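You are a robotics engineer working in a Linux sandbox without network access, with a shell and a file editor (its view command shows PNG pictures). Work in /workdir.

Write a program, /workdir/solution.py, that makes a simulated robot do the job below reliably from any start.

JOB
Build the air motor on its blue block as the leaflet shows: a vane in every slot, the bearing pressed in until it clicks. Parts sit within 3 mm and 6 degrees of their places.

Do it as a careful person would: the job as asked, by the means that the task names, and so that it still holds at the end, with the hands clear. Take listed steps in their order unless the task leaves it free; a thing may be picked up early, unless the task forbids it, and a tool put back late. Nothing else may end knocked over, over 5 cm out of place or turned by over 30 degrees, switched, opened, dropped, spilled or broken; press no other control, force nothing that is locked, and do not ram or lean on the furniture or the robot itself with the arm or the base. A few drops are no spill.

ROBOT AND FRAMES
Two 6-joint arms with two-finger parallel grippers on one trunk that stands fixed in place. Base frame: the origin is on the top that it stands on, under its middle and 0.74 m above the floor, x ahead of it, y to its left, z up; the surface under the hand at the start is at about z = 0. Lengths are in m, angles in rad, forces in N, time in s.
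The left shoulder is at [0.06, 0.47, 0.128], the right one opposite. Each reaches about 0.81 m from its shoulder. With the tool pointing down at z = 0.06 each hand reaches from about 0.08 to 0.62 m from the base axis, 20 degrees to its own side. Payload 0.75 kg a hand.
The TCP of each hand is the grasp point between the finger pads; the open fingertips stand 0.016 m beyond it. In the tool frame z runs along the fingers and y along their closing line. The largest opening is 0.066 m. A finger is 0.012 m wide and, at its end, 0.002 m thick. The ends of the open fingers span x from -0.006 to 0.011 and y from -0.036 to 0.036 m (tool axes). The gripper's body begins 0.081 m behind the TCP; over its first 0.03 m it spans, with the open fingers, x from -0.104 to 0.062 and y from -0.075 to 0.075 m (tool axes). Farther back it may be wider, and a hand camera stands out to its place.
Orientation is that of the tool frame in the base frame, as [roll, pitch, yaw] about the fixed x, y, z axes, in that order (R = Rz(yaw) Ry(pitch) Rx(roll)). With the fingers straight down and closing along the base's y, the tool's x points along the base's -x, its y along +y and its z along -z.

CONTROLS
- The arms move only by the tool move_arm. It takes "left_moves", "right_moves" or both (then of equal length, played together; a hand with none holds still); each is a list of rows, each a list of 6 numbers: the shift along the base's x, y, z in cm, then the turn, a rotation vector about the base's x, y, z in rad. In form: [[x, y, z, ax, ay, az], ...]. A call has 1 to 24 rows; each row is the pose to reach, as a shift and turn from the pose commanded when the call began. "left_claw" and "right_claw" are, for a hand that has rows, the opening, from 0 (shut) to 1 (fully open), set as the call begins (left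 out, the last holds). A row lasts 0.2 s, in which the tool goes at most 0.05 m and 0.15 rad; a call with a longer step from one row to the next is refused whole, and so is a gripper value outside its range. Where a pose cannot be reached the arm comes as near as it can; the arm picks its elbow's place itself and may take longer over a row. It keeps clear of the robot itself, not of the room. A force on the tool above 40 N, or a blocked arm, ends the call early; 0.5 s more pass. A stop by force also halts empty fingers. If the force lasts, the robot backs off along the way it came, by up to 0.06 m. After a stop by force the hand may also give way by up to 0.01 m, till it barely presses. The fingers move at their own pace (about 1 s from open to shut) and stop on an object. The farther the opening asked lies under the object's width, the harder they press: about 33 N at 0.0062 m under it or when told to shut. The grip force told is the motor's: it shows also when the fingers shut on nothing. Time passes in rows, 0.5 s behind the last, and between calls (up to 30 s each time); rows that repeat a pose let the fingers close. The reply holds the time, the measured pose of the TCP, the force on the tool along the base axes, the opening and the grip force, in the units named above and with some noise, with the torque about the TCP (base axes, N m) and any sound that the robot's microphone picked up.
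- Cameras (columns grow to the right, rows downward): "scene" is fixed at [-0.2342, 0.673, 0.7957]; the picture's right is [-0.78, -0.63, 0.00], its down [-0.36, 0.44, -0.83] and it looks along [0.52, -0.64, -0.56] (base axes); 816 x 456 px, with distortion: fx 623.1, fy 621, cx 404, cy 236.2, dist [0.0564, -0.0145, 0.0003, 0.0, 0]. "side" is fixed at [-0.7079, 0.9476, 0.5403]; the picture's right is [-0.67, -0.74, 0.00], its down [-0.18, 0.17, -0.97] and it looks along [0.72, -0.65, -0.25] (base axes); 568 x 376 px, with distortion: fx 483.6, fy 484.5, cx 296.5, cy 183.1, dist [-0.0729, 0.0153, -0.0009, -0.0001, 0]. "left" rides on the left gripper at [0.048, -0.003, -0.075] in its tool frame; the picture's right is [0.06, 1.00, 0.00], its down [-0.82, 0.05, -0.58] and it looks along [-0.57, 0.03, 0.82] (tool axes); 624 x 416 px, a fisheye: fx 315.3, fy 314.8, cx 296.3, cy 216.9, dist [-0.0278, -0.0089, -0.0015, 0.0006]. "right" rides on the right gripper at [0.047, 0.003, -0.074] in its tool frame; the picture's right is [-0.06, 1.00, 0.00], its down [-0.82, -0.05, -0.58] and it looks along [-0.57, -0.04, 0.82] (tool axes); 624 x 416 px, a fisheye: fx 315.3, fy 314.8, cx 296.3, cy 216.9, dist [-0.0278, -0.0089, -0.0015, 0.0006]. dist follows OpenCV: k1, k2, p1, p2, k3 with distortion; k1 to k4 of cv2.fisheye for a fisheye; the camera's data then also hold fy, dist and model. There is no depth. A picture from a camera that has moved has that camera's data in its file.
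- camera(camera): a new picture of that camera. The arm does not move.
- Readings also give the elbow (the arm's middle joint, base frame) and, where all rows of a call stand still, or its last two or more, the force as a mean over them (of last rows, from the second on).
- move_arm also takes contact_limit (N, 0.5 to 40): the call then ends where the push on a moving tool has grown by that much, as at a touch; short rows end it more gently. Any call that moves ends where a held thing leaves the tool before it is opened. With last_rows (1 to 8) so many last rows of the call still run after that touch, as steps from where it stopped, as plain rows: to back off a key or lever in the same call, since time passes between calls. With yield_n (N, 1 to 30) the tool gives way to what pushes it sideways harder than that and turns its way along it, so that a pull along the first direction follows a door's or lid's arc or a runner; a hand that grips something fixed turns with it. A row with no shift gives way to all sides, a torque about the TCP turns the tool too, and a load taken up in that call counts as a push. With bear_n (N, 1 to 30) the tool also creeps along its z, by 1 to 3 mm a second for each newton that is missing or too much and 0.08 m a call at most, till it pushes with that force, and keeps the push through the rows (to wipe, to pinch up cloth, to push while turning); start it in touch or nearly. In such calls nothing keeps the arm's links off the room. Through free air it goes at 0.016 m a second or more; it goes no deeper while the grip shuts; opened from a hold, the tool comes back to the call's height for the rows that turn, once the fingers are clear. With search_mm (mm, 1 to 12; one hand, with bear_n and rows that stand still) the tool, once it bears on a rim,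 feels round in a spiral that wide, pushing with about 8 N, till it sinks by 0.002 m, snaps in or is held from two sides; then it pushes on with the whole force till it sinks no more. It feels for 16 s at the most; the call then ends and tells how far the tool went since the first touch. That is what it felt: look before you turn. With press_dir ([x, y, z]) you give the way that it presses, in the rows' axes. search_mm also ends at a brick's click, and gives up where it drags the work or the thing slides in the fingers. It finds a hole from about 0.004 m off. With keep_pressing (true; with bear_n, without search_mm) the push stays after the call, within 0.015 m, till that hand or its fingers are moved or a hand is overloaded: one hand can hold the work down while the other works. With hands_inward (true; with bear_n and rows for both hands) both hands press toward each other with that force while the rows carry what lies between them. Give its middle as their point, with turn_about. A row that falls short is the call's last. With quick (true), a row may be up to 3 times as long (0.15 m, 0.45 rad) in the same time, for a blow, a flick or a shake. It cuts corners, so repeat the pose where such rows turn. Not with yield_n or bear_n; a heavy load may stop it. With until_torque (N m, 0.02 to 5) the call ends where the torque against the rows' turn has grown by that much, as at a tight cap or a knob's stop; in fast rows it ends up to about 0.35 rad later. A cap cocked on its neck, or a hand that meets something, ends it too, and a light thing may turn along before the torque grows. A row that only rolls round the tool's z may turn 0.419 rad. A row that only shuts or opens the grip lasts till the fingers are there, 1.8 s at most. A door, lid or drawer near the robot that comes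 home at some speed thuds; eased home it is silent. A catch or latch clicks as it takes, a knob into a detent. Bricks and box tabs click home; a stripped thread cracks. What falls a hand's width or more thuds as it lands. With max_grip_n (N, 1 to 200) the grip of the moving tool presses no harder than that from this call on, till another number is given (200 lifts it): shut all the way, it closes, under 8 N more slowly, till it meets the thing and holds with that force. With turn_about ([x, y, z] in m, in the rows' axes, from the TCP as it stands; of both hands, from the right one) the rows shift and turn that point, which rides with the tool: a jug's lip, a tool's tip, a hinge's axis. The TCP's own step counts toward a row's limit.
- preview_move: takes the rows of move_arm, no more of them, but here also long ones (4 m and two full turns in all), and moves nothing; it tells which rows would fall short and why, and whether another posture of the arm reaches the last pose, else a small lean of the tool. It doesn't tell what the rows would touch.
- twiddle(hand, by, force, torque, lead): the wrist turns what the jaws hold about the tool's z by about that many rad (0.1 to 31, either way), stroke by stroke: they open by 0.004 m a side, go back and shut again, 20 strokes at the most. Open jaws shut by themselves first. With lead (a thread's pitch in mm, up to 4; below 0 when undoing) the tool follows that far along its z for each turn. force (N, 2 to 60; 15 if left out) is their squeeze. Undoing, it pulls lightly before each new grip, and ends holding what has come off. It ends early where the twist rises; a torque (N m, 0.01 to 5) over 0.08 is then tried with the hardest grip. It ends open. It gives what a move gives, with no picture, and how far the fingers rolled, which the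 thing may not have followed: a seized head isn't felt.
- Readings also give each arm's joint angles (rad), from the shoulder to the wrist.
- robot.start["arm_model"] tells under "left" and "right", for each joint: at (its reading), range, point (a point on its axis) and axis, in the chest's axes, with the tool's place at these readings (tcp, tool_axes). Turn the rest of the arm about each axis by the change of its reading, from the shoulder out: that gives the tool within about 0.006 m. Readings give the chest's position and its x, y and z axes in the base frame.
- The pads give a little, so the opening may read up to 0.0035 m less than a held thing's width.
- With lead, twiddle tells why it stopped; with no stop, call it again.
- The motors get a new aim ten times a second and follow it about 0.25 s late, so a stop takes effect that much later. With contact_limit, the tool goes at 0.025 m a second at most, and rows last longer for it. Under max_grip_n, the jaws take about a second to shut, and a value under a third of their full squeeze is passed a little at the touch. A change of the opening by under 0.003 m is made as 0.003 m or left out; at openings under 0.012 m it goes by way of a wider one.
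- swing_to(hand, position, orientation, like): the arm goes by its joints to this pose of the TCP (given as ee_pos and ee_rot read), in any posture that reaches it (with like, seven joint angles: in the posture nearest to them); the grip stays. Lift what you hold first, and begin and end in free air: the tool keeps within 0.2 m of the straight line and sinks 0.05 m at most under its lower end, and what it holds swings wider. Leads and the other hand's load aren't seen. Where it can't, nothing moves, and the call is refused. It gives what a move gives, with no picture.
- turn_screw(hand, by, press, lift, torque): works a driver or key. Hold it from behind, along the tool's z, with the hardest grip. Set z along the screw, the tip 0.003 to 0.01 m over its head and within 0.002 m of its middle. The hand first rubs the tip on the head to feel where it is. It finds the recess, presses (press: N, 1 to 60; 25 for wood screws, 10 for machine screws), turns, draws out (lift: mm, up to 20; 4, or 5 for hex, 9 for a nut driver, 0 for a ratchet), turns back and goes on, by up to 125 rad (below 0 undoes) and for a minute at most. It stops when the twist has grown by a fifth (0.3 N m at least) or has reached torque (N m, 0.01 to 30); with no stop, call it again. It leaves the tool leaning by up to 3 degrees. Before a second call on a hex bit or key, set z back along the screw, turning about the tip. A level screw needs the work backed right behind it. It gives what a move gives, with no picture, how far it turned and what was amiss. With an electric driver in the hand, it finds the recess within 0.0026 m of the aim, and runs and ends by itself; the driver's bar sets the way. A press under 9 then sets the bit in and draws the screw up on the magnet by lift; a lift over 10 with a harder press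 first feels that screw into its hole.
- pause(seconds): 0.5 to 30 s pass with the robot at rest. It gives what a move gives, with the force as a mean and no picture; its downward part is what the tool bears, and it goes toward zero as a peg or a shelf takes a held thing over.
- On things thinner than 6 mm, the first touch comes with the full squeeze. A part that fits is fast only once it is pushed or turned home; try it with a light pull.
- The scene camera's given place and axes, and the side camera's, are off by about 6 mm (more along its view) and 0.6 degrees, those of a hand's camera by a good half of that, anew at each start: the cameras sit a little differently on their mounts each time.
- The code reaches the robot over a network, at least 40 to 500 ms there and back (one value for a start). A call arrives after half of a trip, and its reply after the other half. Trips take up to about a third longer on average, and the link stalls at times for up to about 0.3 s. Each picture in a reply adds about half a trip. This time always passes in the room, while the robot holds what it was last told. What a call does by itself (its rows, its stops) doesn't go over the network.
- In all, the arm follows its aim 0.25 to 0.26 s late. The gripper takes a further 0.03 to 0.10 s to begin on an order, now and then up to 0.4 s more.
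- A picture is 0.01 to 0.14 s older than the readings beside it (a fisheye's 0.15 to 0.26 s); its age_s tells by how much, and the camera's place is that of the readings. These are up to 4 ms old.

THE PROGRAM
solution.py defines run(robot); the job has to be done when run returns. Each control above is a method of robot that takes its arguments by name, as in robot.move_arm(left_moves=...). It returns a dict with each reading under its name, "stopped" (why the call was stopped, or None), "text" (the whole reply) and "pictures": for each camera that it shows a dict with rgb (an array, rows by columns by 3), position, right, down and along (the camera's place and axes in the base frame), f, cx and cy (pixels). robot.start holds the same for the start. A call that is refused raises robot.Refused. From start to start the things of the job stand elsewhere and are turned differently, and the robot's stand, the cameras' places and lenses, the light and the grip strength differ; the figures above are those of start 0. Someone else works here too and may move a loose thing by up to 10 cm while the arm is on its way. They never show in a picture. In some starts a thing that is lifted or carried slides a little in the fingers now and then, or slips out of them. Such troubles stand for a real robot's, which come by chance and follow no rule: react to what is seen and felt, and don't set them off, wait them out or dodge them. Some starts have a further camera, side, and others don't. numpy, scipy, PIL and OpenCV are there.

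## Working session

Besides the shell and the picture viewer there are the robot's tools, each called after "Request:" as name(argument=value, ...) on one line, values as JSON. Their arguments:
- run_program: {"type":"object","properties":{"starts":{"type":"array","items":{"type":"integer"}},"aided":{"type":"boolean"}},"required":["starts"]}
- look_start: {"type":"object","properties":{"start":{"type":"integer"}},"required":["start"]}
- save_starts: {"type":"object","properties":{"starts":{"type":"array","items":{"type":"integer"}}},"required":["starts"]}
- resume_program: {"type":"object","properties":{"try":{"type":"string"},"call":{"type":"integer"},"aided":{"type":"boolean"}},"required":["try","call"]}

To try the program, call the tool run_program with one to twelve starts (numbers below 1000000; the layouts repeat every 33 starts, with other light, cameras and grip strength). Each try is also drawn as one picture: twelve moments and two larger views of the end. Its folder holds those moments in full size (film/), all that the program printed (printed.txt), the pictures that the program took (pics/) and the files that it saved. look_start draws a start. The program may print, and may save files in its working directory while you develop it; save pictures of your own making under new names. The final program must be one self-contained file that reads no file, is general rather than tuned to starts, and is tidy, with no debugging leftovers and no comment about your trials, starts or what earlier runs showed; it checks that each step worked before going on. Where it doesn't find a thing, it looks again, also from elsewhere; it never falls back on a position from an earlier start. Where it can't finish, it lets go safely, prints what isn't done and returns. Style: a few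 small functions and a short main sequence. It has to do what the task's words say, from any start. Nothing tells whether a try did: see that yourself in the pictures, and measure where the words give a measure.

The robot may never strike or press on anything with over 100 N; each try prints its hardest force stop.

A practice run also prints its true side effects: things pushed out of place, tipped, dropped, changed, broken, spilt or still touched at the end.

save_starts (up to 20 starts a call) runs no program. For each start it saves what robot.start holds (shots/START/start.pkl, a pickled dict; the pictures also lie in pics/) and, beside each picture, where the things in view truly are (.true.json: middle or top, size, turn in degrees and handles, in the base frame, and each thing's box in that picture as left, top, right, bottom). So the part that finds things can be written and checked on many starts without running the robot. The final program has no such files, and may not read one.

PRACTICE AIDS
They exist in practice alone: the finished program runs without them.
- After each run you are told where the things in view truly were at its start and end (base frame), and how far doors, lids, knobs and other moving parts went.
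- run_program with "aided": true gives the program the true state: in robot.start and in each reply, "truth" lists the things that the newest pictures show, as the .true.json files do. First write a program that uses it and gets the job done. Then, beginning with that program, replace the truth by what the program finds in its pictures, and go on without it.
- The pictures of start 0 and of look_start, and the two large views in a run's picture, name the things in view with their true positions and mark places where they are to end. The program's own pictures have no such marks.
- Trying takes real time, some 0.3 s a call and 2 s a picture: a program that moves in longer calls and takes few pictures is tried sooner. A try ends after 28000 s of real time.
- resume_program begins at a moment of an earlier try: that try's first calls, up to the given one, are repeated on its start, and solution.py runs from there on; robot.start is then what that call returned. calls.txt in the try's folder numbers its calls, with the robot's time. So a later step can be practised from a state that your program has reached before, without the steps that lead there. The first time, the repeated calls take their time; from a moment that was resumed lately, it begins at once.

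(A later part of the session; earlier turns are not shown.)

```bash
cd /workdir && cat src/d_arm.py
```

```text
# ---------------------------------------------------------------- the arms

WIDE, NEAR, FINE = (30, 20, 12, 8, 4, 2.5, 2.5), (10, 6, 4, 2.5, 2.5), (5, 3, 2.5)
OPEN = 0.066
FRICTION, LAG = np.array([[3, 15, 10, 3, 5, 5], [0, -2, 14, 0, 0, 0]]) * 1e-3
STIFFNESS = np.array([45, 230, 230, 20, 45, 10])
GENTLY = np.array([0.3, 0.7, 0.7, 0.3, 0.7, 0.3])


BODY = np.array([[(-109, -80, -150), (67, 80, -76)], [(-40, -40, -240), (40, 40, -150)], [(30, -25, -76), (67, 25, -62)]]) * MM


def gap_to_hand(points, shut, opened):
    """The least distance of points in the tool frame from the gripper, with fingers that move between two openings."""
    points = np.column_stack([points[:, 0], np.abs(points[:, 1]), points[:, 2]])
    rise = np.clip(0.016 - points[:, 2:], 0, 0.08)
    finger = ([-0.0014, shut / 2, -0.076] + rise * [-0.36, 0, 0], [0.0086, opened / 2 + 0.002, 0.016] + rise * [0.19, 0.45, 0])
    return min(np.linalg.norm(points - np.clip(points, *box), axis=1).min(initial=0.05) for box in (finger, *BODY))


def rows_between(a, b):
    """How many rows it takes from one posture to another at an easy pace."""
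    poses = [tool_at(np.zeros(3), q) for q in np.linspace(a, b, 5)]
    steps = [inverse(T) @ U for T, U in zip(poses, poses[1:])]
    return 1 + int(4 * max(max(np.linalg.norm(step[:3, 3]) / 0.036, np.linalg.norm(turn_of(step)) / 0.13) for step in steps))


class Arm:
    """One arm with its camera. It learns how the true hand differs from the readings and from the commands."""

    def __init__(self, robot, side, bench):
        self.robot, self.side, self.bench, self.reply = robot, side, bench, robot.start
        self.shoulder = np.add(robot.start['chest position'], robot.start['arm_model'][side]['point'][1])
        self.command = self.reading
        self.mount = inverse(self.reading) @ Picture(robot.start['pictures'][side]).eye
        self.errors, self.slack = np.zeros(14), np.zeros(6)
        self.aim, self.lag, self.way, self.parked = self.joints, LAG, np.zeros(6), False

    @property
    def reading(self):
        T = pose(self.reply[self.side + '_ee_pos'])
        T[:3, :3] = Rotation.from_euler('xyz', self.reply[self.side + '_ee_rot']).as_matrix()
        return T

    @property
    def joints(self):
        return joints_for(self.shoulder, self.reading)

    @property
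    def opening(self):
        return self.reply[self.side + '_gripper_width']

    @property
    def push(self):
        return self.reply[self.side + '_ft_force'][2]

    @property
    def pose(self):
        return self.hand_at(self.joints + self.slack, self.errors)

    def hand_at(self, q, errors):
        """True hand pose for joint readings; errors are six joint offsets, two sags and the camera's seat."""
        sag = [0, errors[6] * np.sin(q[1] + 0.2), errors[7] * np.sin(q[1] + q[2]), 0, 0, 0]
        return tool_at(self.shoulder, q + errors[:6] + sag)

    def readings_for(self, T):
        q = joints_for(self.shoulder, T)
        return q - self.errors[:6] - [0, self.errors[6] * np.sin(q[1] + 0.2), self.errors[7] * np.sin(q[1] + q[2]), 0, 0, 0]

    def eye_at(self, hand, errors):
        return hand @ self.mount @ pose(errors[8:11], errors[11:14])

    # seeing

    def picture(self, fingers_hidden=True):
        picture = Picture(self.robot.camera(camera=self.side)['pictures'][self.side])
        picture.eye = self.eye_at(self.pose, self.errors)
        for sign in (1, -1) if fingers_hidden else ():
            corners = finger_edges(self.opening, sign) + np.outer([2, 2, 1, 0, 0, 0], [0, sign, 0])
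            rim = np.vstack([line(a, b, ANY, 8) for a, b in zip(corners, corners[1:])])[:, :3]
            picture.cover(apply(inverse(picture.eye) @ self.pose, rim))
        return picture

    def frames(self, things, errors, slack, shifts):
        """The things in the camera's frame, for a guess at all that is unknown."""
        world = {self: self.hand_at(self.joints + slack, errors)}
        for thing, shift in zip(things, np.reshape(shifts, (-1, 6))):
            base = np.eye(4) if thing.parent is None else world[thing.parent] if thing.parent in world else thing.parent.pose
            world[thing] = base @ thing.shifted(shift)
        camera = inverse(self.eye_at(world[self], errors))
        return [camera @ world[thing] for thing in things]

    def fit(self, picture, things, reaches):
        cov = block_diag(np.eye(6) * 0.002 ** 2, *[thing.cov for thing in things])
        x, cov, counts = adjust(picture, things, lambda x: self.frames(things, self.errors, self.slack + x[:6], x[6:]), cov, reaches)
        for thing, count in zip(things, counts):
            thing.seen, thing.fitting = count
            thing.found = thing.fitting >= max(0.45 * thing.seen - 4, 4 * thing.held) and np.sum(counts, 0)[1] >= 20
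        return x, cov

    def look(self, picture, things, reaches=FINE):
        """Measures the things (parents first) and the hand's own slack in one picture, if all that stand fit."""
        x, cov = self.fit(picture, things, reaches)
        if not all(thing.found or thing.held for thing in things):
            return False
        self.slack = self.slack + x[:6]
        picture.eye = self.eye_at(self.pose, self.errors)
        for k, thing in enumerate(things):
            own = slice(6 + 6 * k, 12 + 6 * k)
            thing.at, thing.cov = thing.shifted(x[own]), cov[own, own]
        return True

    # moving

    def send(self, poses, **options):
        """Plays poses as rows; tells whether they ran to their end."""
        rows = [[*(100 * (T[:3, 3] - self.command[:3, 3])), *turn_of(T @ inverse(self.command))] for T in poses]
        try:
            self.reply = self.robot.move_arm(**{self.side + '_moves': np.array(rows).tolist()}, **options)
        except self.robot.Refused as refusal:
            raise Trouble(f'a move was refused: {refusal}')
        self.command = poses[-1]
        if self.reply['stopped'] or 'bear_n' in options:
            self.take_up()
        return not self.reply['stopped']

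    def take_up(self):
        """Reckons the command anew from the readings."""
        self.aim = self.joints + self.slack
        self.command = tool_at(self.shoulder, self.aim + self.way * FRICTION - self.lag)

    def give(self, q):
        """How far each joint gives for a newton from below."""
        heights = np.array([tool_at(self.shoulder, q + turn)[2, 3] for turn in 1e-4 * np.eye(6)])
        return (heights - tool_at(self.shoulder, q)[2, 3]) / 1e-4 / STIFFNESS

    def follow(self, waypoints, load=0, **options):
        """Goes through joint readings; each joint is commanded ahead by as much as friction and a load hold it back."""
        if np.isnan(waypoints).any():
            raise Trouble('a place is out of reach')
        poses, q, rest = [], joints_for(self.shoulder, self.command), self.aim
        for self.aim in waypoints:
            turning = np.abs(self.aim - rest) > 0.002
            self.way, rest = np.where(turning, np.sign(self.aim - rest), self.way), np.where(turning, self.aim, rest)
            goal = np.clip(self.aim + self.way * FRICTION - self.lag - load * self.give(self.aim), LOWEST, HIGHEST)
            n = rows_between(q, goal)
            poses += [tool_at(self.shoulder, q + (goal - q) * k / n) for k in range(1, n + 1)]
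            q = goal
        return all(self.send(poses[k:k + 24], **options) for k in range(0, len(poses), 24))

    def learn(self, gain=1.0):
        """Takes what the joints have fallen short of their aim as the lag to expect."""
        short = np.clip(self.lag + gain * (self.joints + self.slack - self.aim), -0.07, 0.07) - self.lag
        self.aim, self.lag = self.aim + short, self.lag + short

    def grip(self, opening):
        self.send([self.command] * 2, **{self.side + '_claw': float(np.clip(opening / OPEN, 0, 1))})

    def holds(self, part):
        return max(part.width - 0.003, 0.0009) < self.opening < part.width + 0.002

    def rise(self, height):
        self.learn(GENTLY)
        self.follow([self.over(self.pose, step) for step in np.linspace(0, height, 2 + int(height / 0.007))[1:]])

    def over(self, T, height):
        """Joint readings for a pose raised straight up, or from the shoulder where the arm would be too stretched."""
        q = self.readings_for(up(height) @ T)
        return q if q[2] > 0.7 else self.above(self.readings_for(T), T[2, 3] + height)

    def above(self, q, height):
        """The same posture, raised from the shoulder till the TCP is at least that high."""
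        for _ in range(3):
            tcp = self.hand_at(q, self.errors)[:3, 3]
            q = q - [0, max(height - tcp[2], 0) / max(np.linalg.norm(tcp - self.shoulder), 0.2), 0, 0, 0, 0]
        return q

    def way_down(self, T, height):
        """Joint readings that end at T with every joint last turning its usual way, so that friction repeats."""
        way = [self.over(T, height * share) for share in (1, 1, 1, 0.9, 0.6, 0.3, 0)]
        return np.array(way) - np.outer([0, 1, 0.4, 0, 0, 0, 0], [0.009, 0, 0, 0.01, 0, 0.012])

    def clearance(self, q, obstacles, openings=(0, OPEN)):
        """The least distance of the hand and forearm from the obstacles, the table and the arm's own base."""
        hand = self.hand_at(q, self.errors)
        points = apply(inverse(hand), obstacles)
        points = points[np.all(np.abs(points + [0.02, 0, 0.1]) < [0.14, 0.13, 0.17], 1)]
        elbow = apply(pose(self.shoulder, (0, 0, q[0])) @ pose(turn=(0, q[1], 0)), UPPER_ARM)
        forearm = apply(hand, [0, 0, -HAND]) - elbow
        along = np.clip((obstacles - elbow) @ forearm / FOREARM ** 2, 0, 1)
        lowest = hand[2, 3] + np.min(BODY[0] * hand[2, :3], axis=0).sum()
        beside = np.linalg.norm(elbow + along[:, None] * forearm - obstacles, axis=1).min() - 0.04
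        rails = apply(hand, [(0, 0.075, -0.09), (0, -0.075, -0.09)]) - self.shoulder
        own_base = np.maximum(np.hypot(rails[:, 0], rails[:, 1]) - 0.13, rails[:, 2] - 0.025).min()
        return min(gap_to_hand(points, *openings), lowest, beside, own_base)

    def drawn_in(self, q):
        return np.array([q[0], -0.35, 1.95, 0, 1.55, q[5]])

    def route(self, goal):
        """The lowest way to a posture that keeps clear, swung round at full reach or with the hand drawn in."""
        obstacles, routes = self.bench.obstacles(), []
        for height in (0.2, 0.26, 0.33):
            for corners in ([self.aim, goal], [self.aim, self.drawn_in(self.aim), self.drawn_in(goal), goal]):
                way = [self.above(q, height) for a, b in zip(corners, corners[1:])
                       for q in np.linspace(a, b, 2 + rows_between(self.above(a, height), self.above(b, height)))]
                room = min(self.clearance(q, obstacles) for q in way)
                if room > 0.035:
                    return way
                routes.append((room, way))
        return max(routes, key=lambda route: route[0])[1]

    def travel(self, T):
        """Goes over everything and comes down to T; the other arm makes way."""
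        for other in self.bench.arms:
            if other is not self:
                other.park()
        way = self.way_down(T, 0.025)
        if np.isnan(way).any():
            raise Trouble('a place is out of reach')
        near = np.linalg.norm(self.pose[:2, 3] - T[:2, 3]) < 0.02 and np.abs(way[0] - self.aim)[3:].max() < 0.3
        self.slack, self.lag, self.parked = np.zeros(6), LAG, False
        if not self.follow([*([] if near else self.route(way[0])), *way]):
            raise Trouble('the arm met something on its way')
        self.take_up()

    def park(self):
        if not self.parked:
            goal = np.array([0.45 * np.sign(self.shoulder[1]), -0.5, 1.7, 0, 1.9, 0])
            self.parked = self.follow([*self.route(goal), goal])

    def approach(self, T):
        self.follow(self.way_down(T, 0.018))

    def straight(self, T, step=0.004, **options):
        """Moves in a straight line from where the hand is aimed to T."""
        start = self.hand_at(self.aim, self.errors)
        shift, turn = T[:3, 3] - start[:3, 3], turn_of(inverse(start) @ T)
        n = 1 + int(max(np.linalg.norm(shift) / step, np.linalg.norm(turn) / (8 * step)))
        return self.follow([self.readings_for(pose(shift * s) @ start @ pose(turn=turn * s))
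                            for s in np.arange(1, n + 1) / n], **options)
```

```bash
cd /workdir && cat src/a_geometry.py src/b_pictures.py
```

```text
"""Builds the air motor on its blue block: cylinder and pin, rotor, six vanes, front plate, bearing."""
import re
from contextlib import suppress
from itertools import product

import cv2
import numpy as np
from scipy.linalg import block_diag
from scipy.spatial.transform import Rotation

MM = 1e-3
TURN = 2 * np.pi


class Trouble(Exception):
    """A step could not be finished."""


class Slid(Trouble):
    """The held part has moved far in the fingers."""


# ---------------------------------------------------------------- poses

def pose(shift=(0, 0, 0), turn=(0, 0, 0)):
    """Homogeneous matrix from a shift and a rotation vector."""
    T = np.eye(4)
    T[:3, :3] = cv2.Rodrigues(np.array(turn, float))[0]
    T[:3, 3] = shift
    return T


def flat(x, y, yaw, z=0.0):
    return pose((x, y, z), (0, 0, yaw))


def up(height):
    return pose((0, 0, height))


def spin(yaw):
    return pose(turn=(0, 0, yaw))


def inverse(T):
    U = np.eye(4)
    U[:3, :3] = T[:3, :3].T
    U[:3, 3] = -T[:3, 3] @ T[:3, :3]
    return U


def apply(T, points):
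    return np.asarray(points, float) @ T[:3, :3].T + T[:3, 3]


def turn_of(T):
    return Rotation.from_matrix(T[:3, :3]).as_rotvec()


def yaw_of(T):
    return np.arctan2(T[1, 0] - T[0, 1], T[0, 0] + T[1, 1])


def tilt_of(T):
    return np.arccos(np.clip(T[2, 2], -1, 1))


def bearing_of(vector):
    return np.arctan2(vector[1], vector[0])


def wrap(angle, period=TURN):
    return (angle + period / 2) % period - period / 2


def pointing_down(yaw, lean=0.0):
    """Tool orientation whose camera looks towards yaw; the fingers lean that way by lean."""
    return spin(yaw) @ pose(turn=(0, np.pi - lean, 0))


# ---------------------------------------------------------------- arm geometry

UPPER_ARM, FOREARM, HAND = np.array([0.06, 0, 0.3]), 0.3, 0.2
LOWEST = np.array([-3.0, -1.75, 0.25, -2.9, 0.2, -2.95])
HIGHEST = np.array([3.0, 1.19, 3.0, 2.9, 2.14, 2.95])


def tool_at(shoulder, q):
    """TCP pose for the six joint angles."""
    upper = pose(shoulder, (0, 0, q[0])) @ pose(turn=(0, q[1], 0))
    wrist = upper @ pose(UPPER_ARM, (0, q[2], 0)) @ pose((0, 0, FOREARM), (0, 0, q[3])) @ pose(turn=(0, q[4], 0))
    return wrist @ pose((0, 0, HAND), (0, 0, q[5]))


def joints_for(shoulder, T):
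    """Joint angles (elbow up) for a TCP pose; NaN where it is out of reach."""
    w = T[:3, 3] - HAND * T[:3, 2] - shoulder
    d, upper = np.linalg.norm(w), np.linalg.norm(UPPER_ARM)
    if not 0.02 < d < upper + FOREARM:
        return np.full(6, np.nan)
    waist, slope = bearing_of(w), np.arctan2(np.hypot(w[0], w[1]), w[2])
    lift = slope - np.arccos((upper ** 2 + d * d - FOREARM ** 2) / (2 * upper * d)) - np.arctan2(*UPPER_ARM[::2])
    fore = slope + np.arccos((FOREARM ** 2 + d * d - upper ** 2) / (2 * FOREARM * d))
    M = (spin(waist) @ pose(turn=(0, fore, 0))).T @ T
    return np.array([waist, lift, fore - lift, bearing_of(M[:, 2]), tilt_of(M), np.arctan2(M[2, 1], -M[2, 0])])


# ---------------------------------------------------------------- pictures

class Picture:
    def __init__(self, data):
        self.rgb = np.asarray(data['rgb']).astype(np.float32)
        self.eye = pose(data['position'])
        self.eye[:3, :3] = Rotation.from_matrix(np.array([data[k] for k in ('right', 'down', 'along')]).T).as_matrix()
        self.focal = np.array([data['f'], data.get('fy', data['f'])])
        self.middle = np.array([data['cx'], data['cy']])
        self.dist = np.append(data.get('dist', []), np.zeros(5))
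        self.fisheye = data.get('model') == 'fisheye'
        self.mask = np.zeros(self.rgb.shape[:2], np.float32)
        self.mask[3:-3, 3:-3] = 1
        if self.fisheye:
            v, u = np.indices(self.mask.shape)
            self.mask[np.hypot(u - self.middle[0], v - self.middle[1]) > self.focal[0]] = 0

    def pixels(self, X):
        """Pixels of points given in the camera's frame."""
        k = self.dist
        if self.fisheye:
            r = np.hypot(X[..., 0], X[..., 1]) + 1e-12
            t = np.minimum(np.arctan2(r, X[..., 2]), 1.4)
            gain = t * np.polyval([k[3], k[2], k[1], k[0], 1], t * t) / r
            return X[..., :2] * gain[..., None] * self.focal + self.middle
        xy = np.clip(X[..., :2] / np.maximum(X[..., 2:], 1e-3), -1.2, 1.2)
        gain = np.polyval([k[4], k[1], k[0], 1], np.sum(xy * xy, -1))
        return xy * gain[..., None] * self.focal + self.middle

    def sample(self, image, uv):
        uv = uv.astype(np.float32)
        return cv2.remap(image, uv[..., 0], uv[..., 1], cv2.INTER_LINEAR, borderMode=cv2.BORDER_CONSTANT)

    def cover(self, X):
        """Masks the picture from a finger's outline down to the lower edge."""
        uv = self.pixels(X)
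        polygon = np.vstack([uv, [uv[-1, 0], 999], [uv[0, 0], 999]]).round().astype(np.int32)
        cv2.fillPoly(self.mask, [polygon], 0)
        cv2.polylines(self.mask, [polygon], False, 0, 5)

    def blank(self, points):
        """Masks the part of the picture that these points of the room span."""
        uv = self.pixels(apply(inverse(self.eye), points)).round().astype(np.int32)
        cv2.fillConvexPoly(self.mask, cv2.convexHull(uv), 0)

    def edges(self, outline, reach):
        """The strongest fitting edge within reach pixels across each point of an outline in the camera's frame."""
        uv = self.pixels(outline[:, :3])
        along = self.pixels(outline[:, :3] + 1e-4 * outline[:, 3:6]) - uv
        along /= np.linalg.norm(along, axis=-1, keepdims=True) + 1e-12
        normal = along[:, ::-1] * [-1, 1]
        steps = np.arange(-reach - 2.5, reach + 2.51, 0.5)
        grid = uv[:, None] + steps[:, None] * normal[:, None]
        profile = sum(self.sample(self.rgb, grid + k * along[:, None]) for k in (-1, 0, 1)) / 3
        kernel = np.arange(-2, 2.1, 0.5)
        kernel = -kernel * np.exp(-kernel ** 2)
        fall = np.lib.stride_tricks.sliding_window_view(profile, 9, axis=1) @ (2 * kernel / np.abs(kernel).sum())
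        free = self.sample(self.mask, grid[:, 4:-4]) > 0.99
        strength, steps = contrast(fall, outline[:, None, 6:]), steps[4:-4]
        a, b, c = strength[:, :-2], strength[:, 1:-1], strength[:, 2:]
        peaks = np.sqrt(np.maximum(b - 3, 0)) * (b >= a) * (b > c) * free[:, 1:-1]
        best = np.arange(len(uv)), np.argmax(peaks * np.exp(-0.5 * (steps[1:-1] / reach) ** 2), 1)
        a, b, c = a[best], b[best], c[best]
        offset = steps[best[1] + 1] + 0.25 * np.clip((a - c) / np.minimum(a - 2 * b + c, -1e-6), -1, 1)
        return uv + offset[:, None] * normal, normal, free[:, len(steps) // 2], peaks[best] > 0


def contrast(fall, colours):
    """How far a colour falls: along the given weights, or in any way where these are zero."""
    grey = fall.mean(-1)
    anyway = np.sqrt(grey ** 2 + 2 * np.sum((fall - grey[..., None]) ** 2, -1))
    return np.where(np.any(colours != 0, -1), np.sum(fall * colours, -1), anyway)


def hidden(points, eye, drum):
    """Which points an upright drum (radius, low, high in mm) hides from the eye."""
    radius, low, high = (np.array(drum) + [-0.4, 0.4, -0.4]) * MM
    ray = eye - points
    first, last = np.clip(np.sort((np.array([[low], [high]]) - points[:, 2]) / (ray[:, 2] + 1e-12), 0), 0, 1)
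    nearest = np.clip(-np.sum(points[:, :2] * ray[:, :2], 1) / (np.sum(ray[:, :2] ** 2, 1) + 1e-12), first, last)
    return (first < last) & (np.linalg.norm(points[:, :2] + nearest[:, None] * ray[:, :2], axis=1) < radius)


def visible_outlines(things, frames):
    """Each thing's outline in its own frame, without what the things hide of it."""
    outlines = []
    for thing, frame in zip(things, frames):
        outline = thing.outline(inverse(frame)[:3, 3] / MM)
        for other, back in zip(things, map(inverse, frames)):
            if other is not thing:
                outline = outline[apply(back @ frame, outline[:, :3])[:, 2] > other.deck * MM]
            for drum in other.drums:
                outline = outline[~hidden(apply(back @ frame, outline[:, :3]), back[:3, 3], drum)]
        outlines.append(outline)
    return outlines


def adjust(picture, things, frames, cov, reaches):
    """Fits x, with prior covariance cov, so that the things' outlines at frames(x) lie on the picture's edges.

    Each outline may also look a little thicker or thinner than it is.
    Returns x, its covariance, and for each thing how many outline points are in view and how many fit.
    """
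    n, count = len(cov), len(things)
    root, z = np.linalg.cholesky(cov) @ np.eye(n, n + count), np.zeros(n + count)
    for reach in reaches:
        outlines = visible_outlines(things, frames(root @ z))
        owner = np.repeat(np.arange(count), [len(outline) for outline in outlines])
        found, normal, seen, ok = picture.edges(np.vstack(list(map(placed, frames(root @ z), outlines))), reach)

        def misses(y):
            points = np.vstack([apply(T, outline[:, :3]) for T, outline in zip(frames(root @ y), outlines)])
            return np.sum((picture.pixels(points) - found) * normal, 1) + 0.25 * y[n + owner]

        before = misses(z)
        J = np.stack([(misses(z + d) - before) / 1e-3 for d in 1e-3 * np.eye(len(z))], 1)
        step = np.zeros(len(z))
        for scale in reach / np.array([2, 3, 4, 4]):
            weight = (seen & ok) / (1 + ((before + J @ step) / scale) ** 2) ** 2 / scale ** 2
            H = (J.T * weight) @ J + np.eye(len(z))
            step = -np.linalg.solve(H, (J.T * weight) @ before + z)
        z = z + step
    fits = seen & ok & (np.abs(misses(z)) < 1)
    counts = [(int(seen[owner == k].sum()), int(fits[owner == k].sum())) for k in range(count)]
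    return root @ z, root @ np.linalg.inv(H) @ root.T, counts
```

```bash
cd /workdir && cat src/c_outlines.py
```

```text
# ---------------------------------------------------------------- outlines (sizes in mm)

ANY, BRIGHT = np.zeros(3), np.ones(3) / 3
BLUE, RED, BRASS, BROWN = np.array([[-1, 0, 1], [1, -0.5, -0.5], [0.8, 0, -1], [1, -1.4, 0]])
STEEL = np.array([0, 0, 1.0])
ROTOR_DRUMS = ((19.3, 12, 56), (6, 0, 82))
LAID = pose((-0.0415, 0, 0.02), (0, np.pi / 2, 0))


def curve(points, tangents, colour):
    """Outline rows: point, tangent, and the colour that falls from the tangent's left to its right."""
    return np.hstack([points * MM, np.broadcast_to(tangents, points.shape), np.broadcast_to(colour, points.shape)])


def arc(middle, radius, colour, n, start=0.0, end=TURN):
    a = start + (end - start) * (np.arange(n) + 0.5) / n
    out = np.stack([np.cos(a), np.sin(a), 0 * a], 1)
    return curve(np.array(middle) + radius * out, np.cross([0, 0, 1], out), colour)


def line(a, b, colour, n):
    a, b = np.array(a, float), np.array(b, float)
    return curve(a + (b - a) * (np.arange(n)[:, None] + 0.5) / n, (b - a) / np.linalg.norm(b - a), colour)


def oblong(x, y, z, colour, spacing):
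    corners = np.array([(x, -y, z), (x, y, z), (-x, y, z), (-x, -y, z), (x, -y, z)])
    return np.vstack([line(a, b, colour, max(1, int(np.linalg.norm(b - a) / spacing)))
                      for a, b in zip(corners, corners[1:])])


def flanks(eye, radius, low, high, colour, n, foot=0):
    """The two lines where an eye sees the side of an upright round bar end, and foot points of its lower rim."""
    half = np.arccos(min(radius / (np.hypot(eye[0], eye[1]) + 1e-9), 1))
    ends = bearing_of(eye) + np.array([-half, half])
    (x0, x1), (y0, y1) = radius * np.cos(ends), radius * np.sin(ends)
    rows = np.vstack([line((x1, y1, low), (x1, y1, high), colour, n), line((x0, y0, high), (x0, y0, low), colour, n),
                      arc((0, 0, low), radius, colour, foot, *ends)])
    return rows if half > 0.3 else rows[:0]


def box_rim(eye, half, colour, spacing):
    """The rim of a box that stands on the origin, as an eye sees it."""
    half, middle = np.array(half), np.array([0, 0, half[2]])
    faces = np.vstack([np.eye(3), -np.eye(3)])
    facing = faces @ (eye - middle) > np.tile(half, 2)
    rows = []
    for front in faces[facing]:
        for back in faces[~facing]:
            along, centre = np.cross(front, back) * half, middle + (front + back) * half
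            if along.any():
                rows.append(line(centre - along, centre + along, colour, max(int(2 * np.abs(along).max() / spacing), 6)))
    return np.vstack(rows)


def placed(T, outline):
    return np.hstack([apply(T, outline[:, :3]), outline[:, 3:6] @ T[:3, :3].T, outline[:, 6:]])


def block_outline(eye):
    return np.vstack([oblong(60, 55, 34, BLUE, 5), arc((0, 0, 31.55), 28.66, [1, 0, 0], 50),
                      arc((0, 0, 31.55), 6.3, -BRIGHT, 16), arc((0, 24.7, 31.55), 2.17, -BRIGHT, 10)])


def cylinder_outline(eye):
    return np.vstack([arc((0, 0, 45), 29, ANY, 50), arc((0, -2.95, 45), 23.5, ANY, 40),
                      arc((0, 24.7, 45), 2.22, -BRIGHT, 12), flanks(eye, 29, 0, 45, ANY, 8, 16)])


def rotor_face(rim):
    sector = np.vstack([line((8.7, 2.2, 56), (18.4, 2.2, 56), BRIGHT, 4), line((18.4, -2.2, 56), (8.7, -2.2, 56), BRIGHT, 4),
                        arc((0, 0, 56), 19.35, rim, 5, 0.2, TURN / 6 - 0.2)])
    return np.vstack([placed(spin(k * TURN / 6), sector) for k in range(6)])


def rotor_outline(eye):
    return np.vstack([rotor_face(ANY), arc((0, 0, 83), 4.9, ANY, 14), flanks(eye, 6, 59, 80, ANY, 6),
                      flanks(eye, 19.6, 12.3, 55, ANY, 6, 20)])


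def lying_rotor_outline(eye):
    eye = apply(inverse(LAID), eye * MM) / MM
    near = bearing_of(eye)
    outline = np.vstack([flanks(eye, 19.8, 14, 54, ANY, 7), flanks(eye, 6, 60, 81, ANY, 9),
                         *[arc((0, 0, z), radius, ANY, n, near - 1.3, near + 1.3)
                           for z, radius, n in ((12.3, 19.7, 15), (55.8, 19.7, 15), (82.7, 5.2, 6))]])
    for drum in ROTOR_DRUMS:
        outline = outline[~hidden(outline[:, :3], eye * MM, drum)]
    return placed(LAID, outline)


def lying_rotor_pattern():
    shaft, body = placed(flat(0.028, 0, 0), oblong(13.5, 5.5, 22, BLUE, 2.5)), placed(flat(-0.0075, 0, 0), oblong(22, 17, 30, BLUE, 4))
    return [shaft[shaft[:, 0] > 0.015], body[(body[:, 0] < 0.014) | (np.abs(body[:, 1]) > 0.007)]]


def plate_outline(eye):
    return np.vstack([arc((0, 0, 12), 28.75, STEEL, 50), arc((0, 0, 12), 14.9, -BRIGHT, 30),
                      arc((0, 24.75, 12), 2.45, -BRIGHT, 12)])


def bearing_outline(eye):
    return np.vstack([arc((0, 0, 8), 11.5, RED, 36), arc((0, 0, 8), 8.23, -RED, 26), arc((0, 0, 8), 6.42, ANY, 16)])


def pin_outline(eye):
    near, far = bearing_of(eye), bearing_of(-eye)
    return np.vstack([arc((0, 0, 0.2), 1.6, ANY, 7, near - 1, near + 1), flanks(eye, 2, 1, 20, ANY, 7),
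                      arc((0, 0, 68), 1.6, BRASS, 7, far - 1, far + 1), flanks(eye, 2, 21, 67, BRASS, 17)])


def vane_outline(eye):
    return box_rim(eye, (5.5, 1.5, 22), BROWN, 2.2)


def pin_stand_outline(eye):
    return np.vstack([oblong(65, 32, 19, -BLUE, 5), arc((-30, 0, 19), 6.4, -BRIGHT, 16)])


def vane_holder_outline(eye):
    return oblong(112, 23, 18, -BLUE, 5)


def finger_edges(opening, sign):
    """Corners along one finger's silhouette in the hand camera, in the tool frame."""
    corners = np.array([(-31.9, 8.5, -69.4), (-16.64, 4.21, -27.05), (-1.36, -0.08, 15.27), (8.56, 0.33, 16.43),
                        (14.77, 15.39, -15.99), (21, 30.5, -48.4)])
    return (corners + [0, opening / MM / 2, 0]) * [1, sign, 1]


def fingers_outline(opening):
    return np.vstack([line(*finger_edges(opening, sign)[k:k + 2], sign * BRIGHT, n)
                      for sign in (1, -1) for k, n in ((1, 16), (2, 6), (3, 16))])


def leaflet_outline(eye):
    return np.vstack([line((-210, -96 + 153 * k, 262 * k), (210, -96 + 153 * k, 262 * k), ANY, 22) for k in np.linspace(0, 1, 16)])


# ---------------------------------------------------------------- the things

TIPS = pose((0.0036, 0, 0.012))
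LYING = np.array([1, 1, 0.1, 1, 1, 20]) * MM
SLIDING = np.array([1.2, 0.3, 2.5, 15, 70, 25]) * MM
STANDING = np.array([0.4, 0.4, 0.3, 30, 30, 0]) * MM


class Thing:
    """Something seen by its outline. Its pose counts from its parent: the table (None), a hand or another thing.

    drums are its solid round parts (radius, low, high), and deck hides what sticks in it below that height.
    pattern holds the level edges to search for, at the given turns and step. mark is a dark spot that tells how
    it is turned, among the multiples of the mark's last number. size is a part's width between the fingers,
    its height, the height at which it is held and the opening to take it with. fallen is how it looks lying on its side.
    """

    def __init__(self, name, outline, drums=(), deck=-np.inf, pattern=(), turns=(0,), step=0.002, mark=None, size=(0, 0, 0, 0)):
        self.name, self.outline, self.drums, self.deck = name, outline, drums, deck
        self.pattern, self.turns, self.step, self.mark, self.fallen = pattern, turns, step, mark, None
        self.width, self.height, self.hold, self.opening = np.array(size) * MM
        self.put(None, None, np.zeros(6))

    def put(self, parent, at, spread):
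        self.parent, self.at, self.cov = parent, at, np.diag(np.square(spread) + 1e-12)
        self.seen, self.fitting, self.found = 0, 0, False
        return self

    def doubt(self, share):
        self.cov = self.cov + np.diag(np.square(share * (SLIDING if self.held else LYING)))

    def shifted(self, x):
        """Held things slide and turn about the fingertips, others about their own origin."""
        change = pose(x[:3], x[3:])
        return TIPS @ change @ inverse(TIPS) @ self.at if self.held else self.at @ change

    @property
    def held(self):
        return isinstance(self.parent, Arm)

    @property
    def lying(self):
        return self.fallen is not None and self.parent is self.fallen

    @property
    def base(self):
        """The thing that stands on the table and carries this one."""
        return self.parent.base if isinstance(self.parent, Thing) else self

    @property
    def known(self):
        return self.base.at is not None

    @property
    def pose(self):
        return self.at if self.parent is None else self.parent.pose @ self.at

    @property
    def points(self):
        rims = [arc((0, 0, z), radius, ANY, 16) for radius, low, high in self.drums for z in (high, (low + high) / 2)]
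        return apply(self.pose, np.vstack([self.outline(np.array([200, 100, 300])), *rims])[:, :3])

    @property
    def share(self):
        return self.fitting / (self.seen + 4)


class Bench:
    """The two arms and what is known of the things on the table."""

    def __init__(self, robot):
        self.robot, self.arms = robot, [Arm(robot, side, self) for side in ('right', 'left')]
        self.leaflet = Thing('leaflet', leaflet_outline, turns=np.arange(-2, -1.15, 0.02), step=0.005, pattern=[
            line((-210, -96, 2), (210, -96, 2), STEEL, 30), line((210, 57, 262), (-210, 57, 262), STEEL, 30)])
        self.block = Thing('block', block_outline, deck=33, turns=np.arange(0, np.pi, 0.06), step=0.003,
                           pattern=[oblong(60, 55, 34, BLUE, 8), arc((0, 0, 32), 29, -BLUE, 30)],
                           mark=(0, 24.7, 31.5, np.pi / 2), size=(120, 34, 0, 0))
        self.holder = Thing('vane holder', vane_holder_outline, deck=19, turns=np.arange(0, np.pi, 0.04), step=0.003,
                            pattern=[oblong(112, 23, 18, -BLUE, 7)])
        self.stand = Thing('pin stand', pin_stand_outline, deck=20, turns=np.arange(0, np.pi, 0.06), step=0.003,
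                           pattern=[oblong(65, 32, 19, -BLUE, 7)], mark=(-30, 0, 19, np.pi))
        self.cylinder = Thing('cylinder', cylinder_outline, [(29, 0, 45)], turns=np.arange(8) * TURN / 8, pattern=[
            arc((0, 0, 45), 29, -BRIGHT, 30), arc((0, 0, 0), 29, -BRIGHT, 30), arc((0, 0, 45), 29, BLUE, 24),
            arc((0, -3, 45), 23.5, -BLUE, 24)], mark=(0, 24.7, 45, 0.01), size=(58, 45, 30, 66))
        self.plate = Thing('front plate', plate_outline, [(28.7, 0, 12)], step=0.0015, pattern=[
            arc((0, 0, 12), 29, BLUE, 40), arc((0, 0, 12), 29, BRIGHT, 30), arc((0, 0, 6), 6.5, -BRIGHT, 12)],
            mark=(0, 24.7, 12, 0.01), size=(57.5, 12, 6.5, 66))
        self.rotor = Thing('rotor', rotor_outline, ROTOR_DRUMS, turns=np.arange(8) * TURN / 48, step=0.0015,
                           pattern=[rotor_face(STEEL), arc((0, 0, 56), 19.5, BLUE, 24)], size=(12, 83, 70, 34))
        self.rotor.fallen = Thing('lying rotor', lying_rotor_outline, pattern=lying_rotor_pattern(), turns=np.arange(0, TURN, 0.15))
        self.bearing = Thing('bearing', bearing_outline, [(13.8, 0, 8)], step=0.0012, size=(28, 8, 6, 46),
                             pattern=[arc((0, 0, 8), 11.8, RED, 30), arc((0, 0, 8), 7.8, -RED, 20)])
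        self.loose = [self.block, self.holder, self.stand, self.cylinder, self.plate, self.rotor, self.bearing]
        self.pin = Thing('pin', pin_outline, [(2, 0, 68)], size=(4, 68, 27, 24))
        self.pin.put(self.stand, pose((0.038, 0, 0.005)), STANDING * 1.5)
        self.vanes = [Thing('vane', vane_outline, size=(3, 44, 36, 20)).put(
            self.holder, flat(0.036 * (k - 2.5), 0, np.pi / 2, 0.006), STANDING + 2 * LYING * [0.2, 0.2, 0, 0, 0, 1]) for k in range(6)]
        self.things, self.stack = [self.leaflet, *self.loose, self.pin, *self.vanes], [self.block]

    @property
    def carried(self):
        return [thing for thing in self.things if thing.held]

    def nearest(self, point):
        """The arm that carries something, or else the one nearest to a point."""
        return min([part.parent for part in self.carried] or self.arms, key=lambda arm: np.linalg.norm(arm.shoulder - point))

    def obstacles(self, *but):
        """Points on the camera pole and on all known things that are not in a hand."""
        pole = [arc((0, 0, z), 46 if z < 60 else 22, ANY, 12)[:, :3] for z in range(20, 700, 20)]
        return np.vstack(pole + [thing.points for thing in self.things if thing.known and not thing.held and thing not in but])
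```

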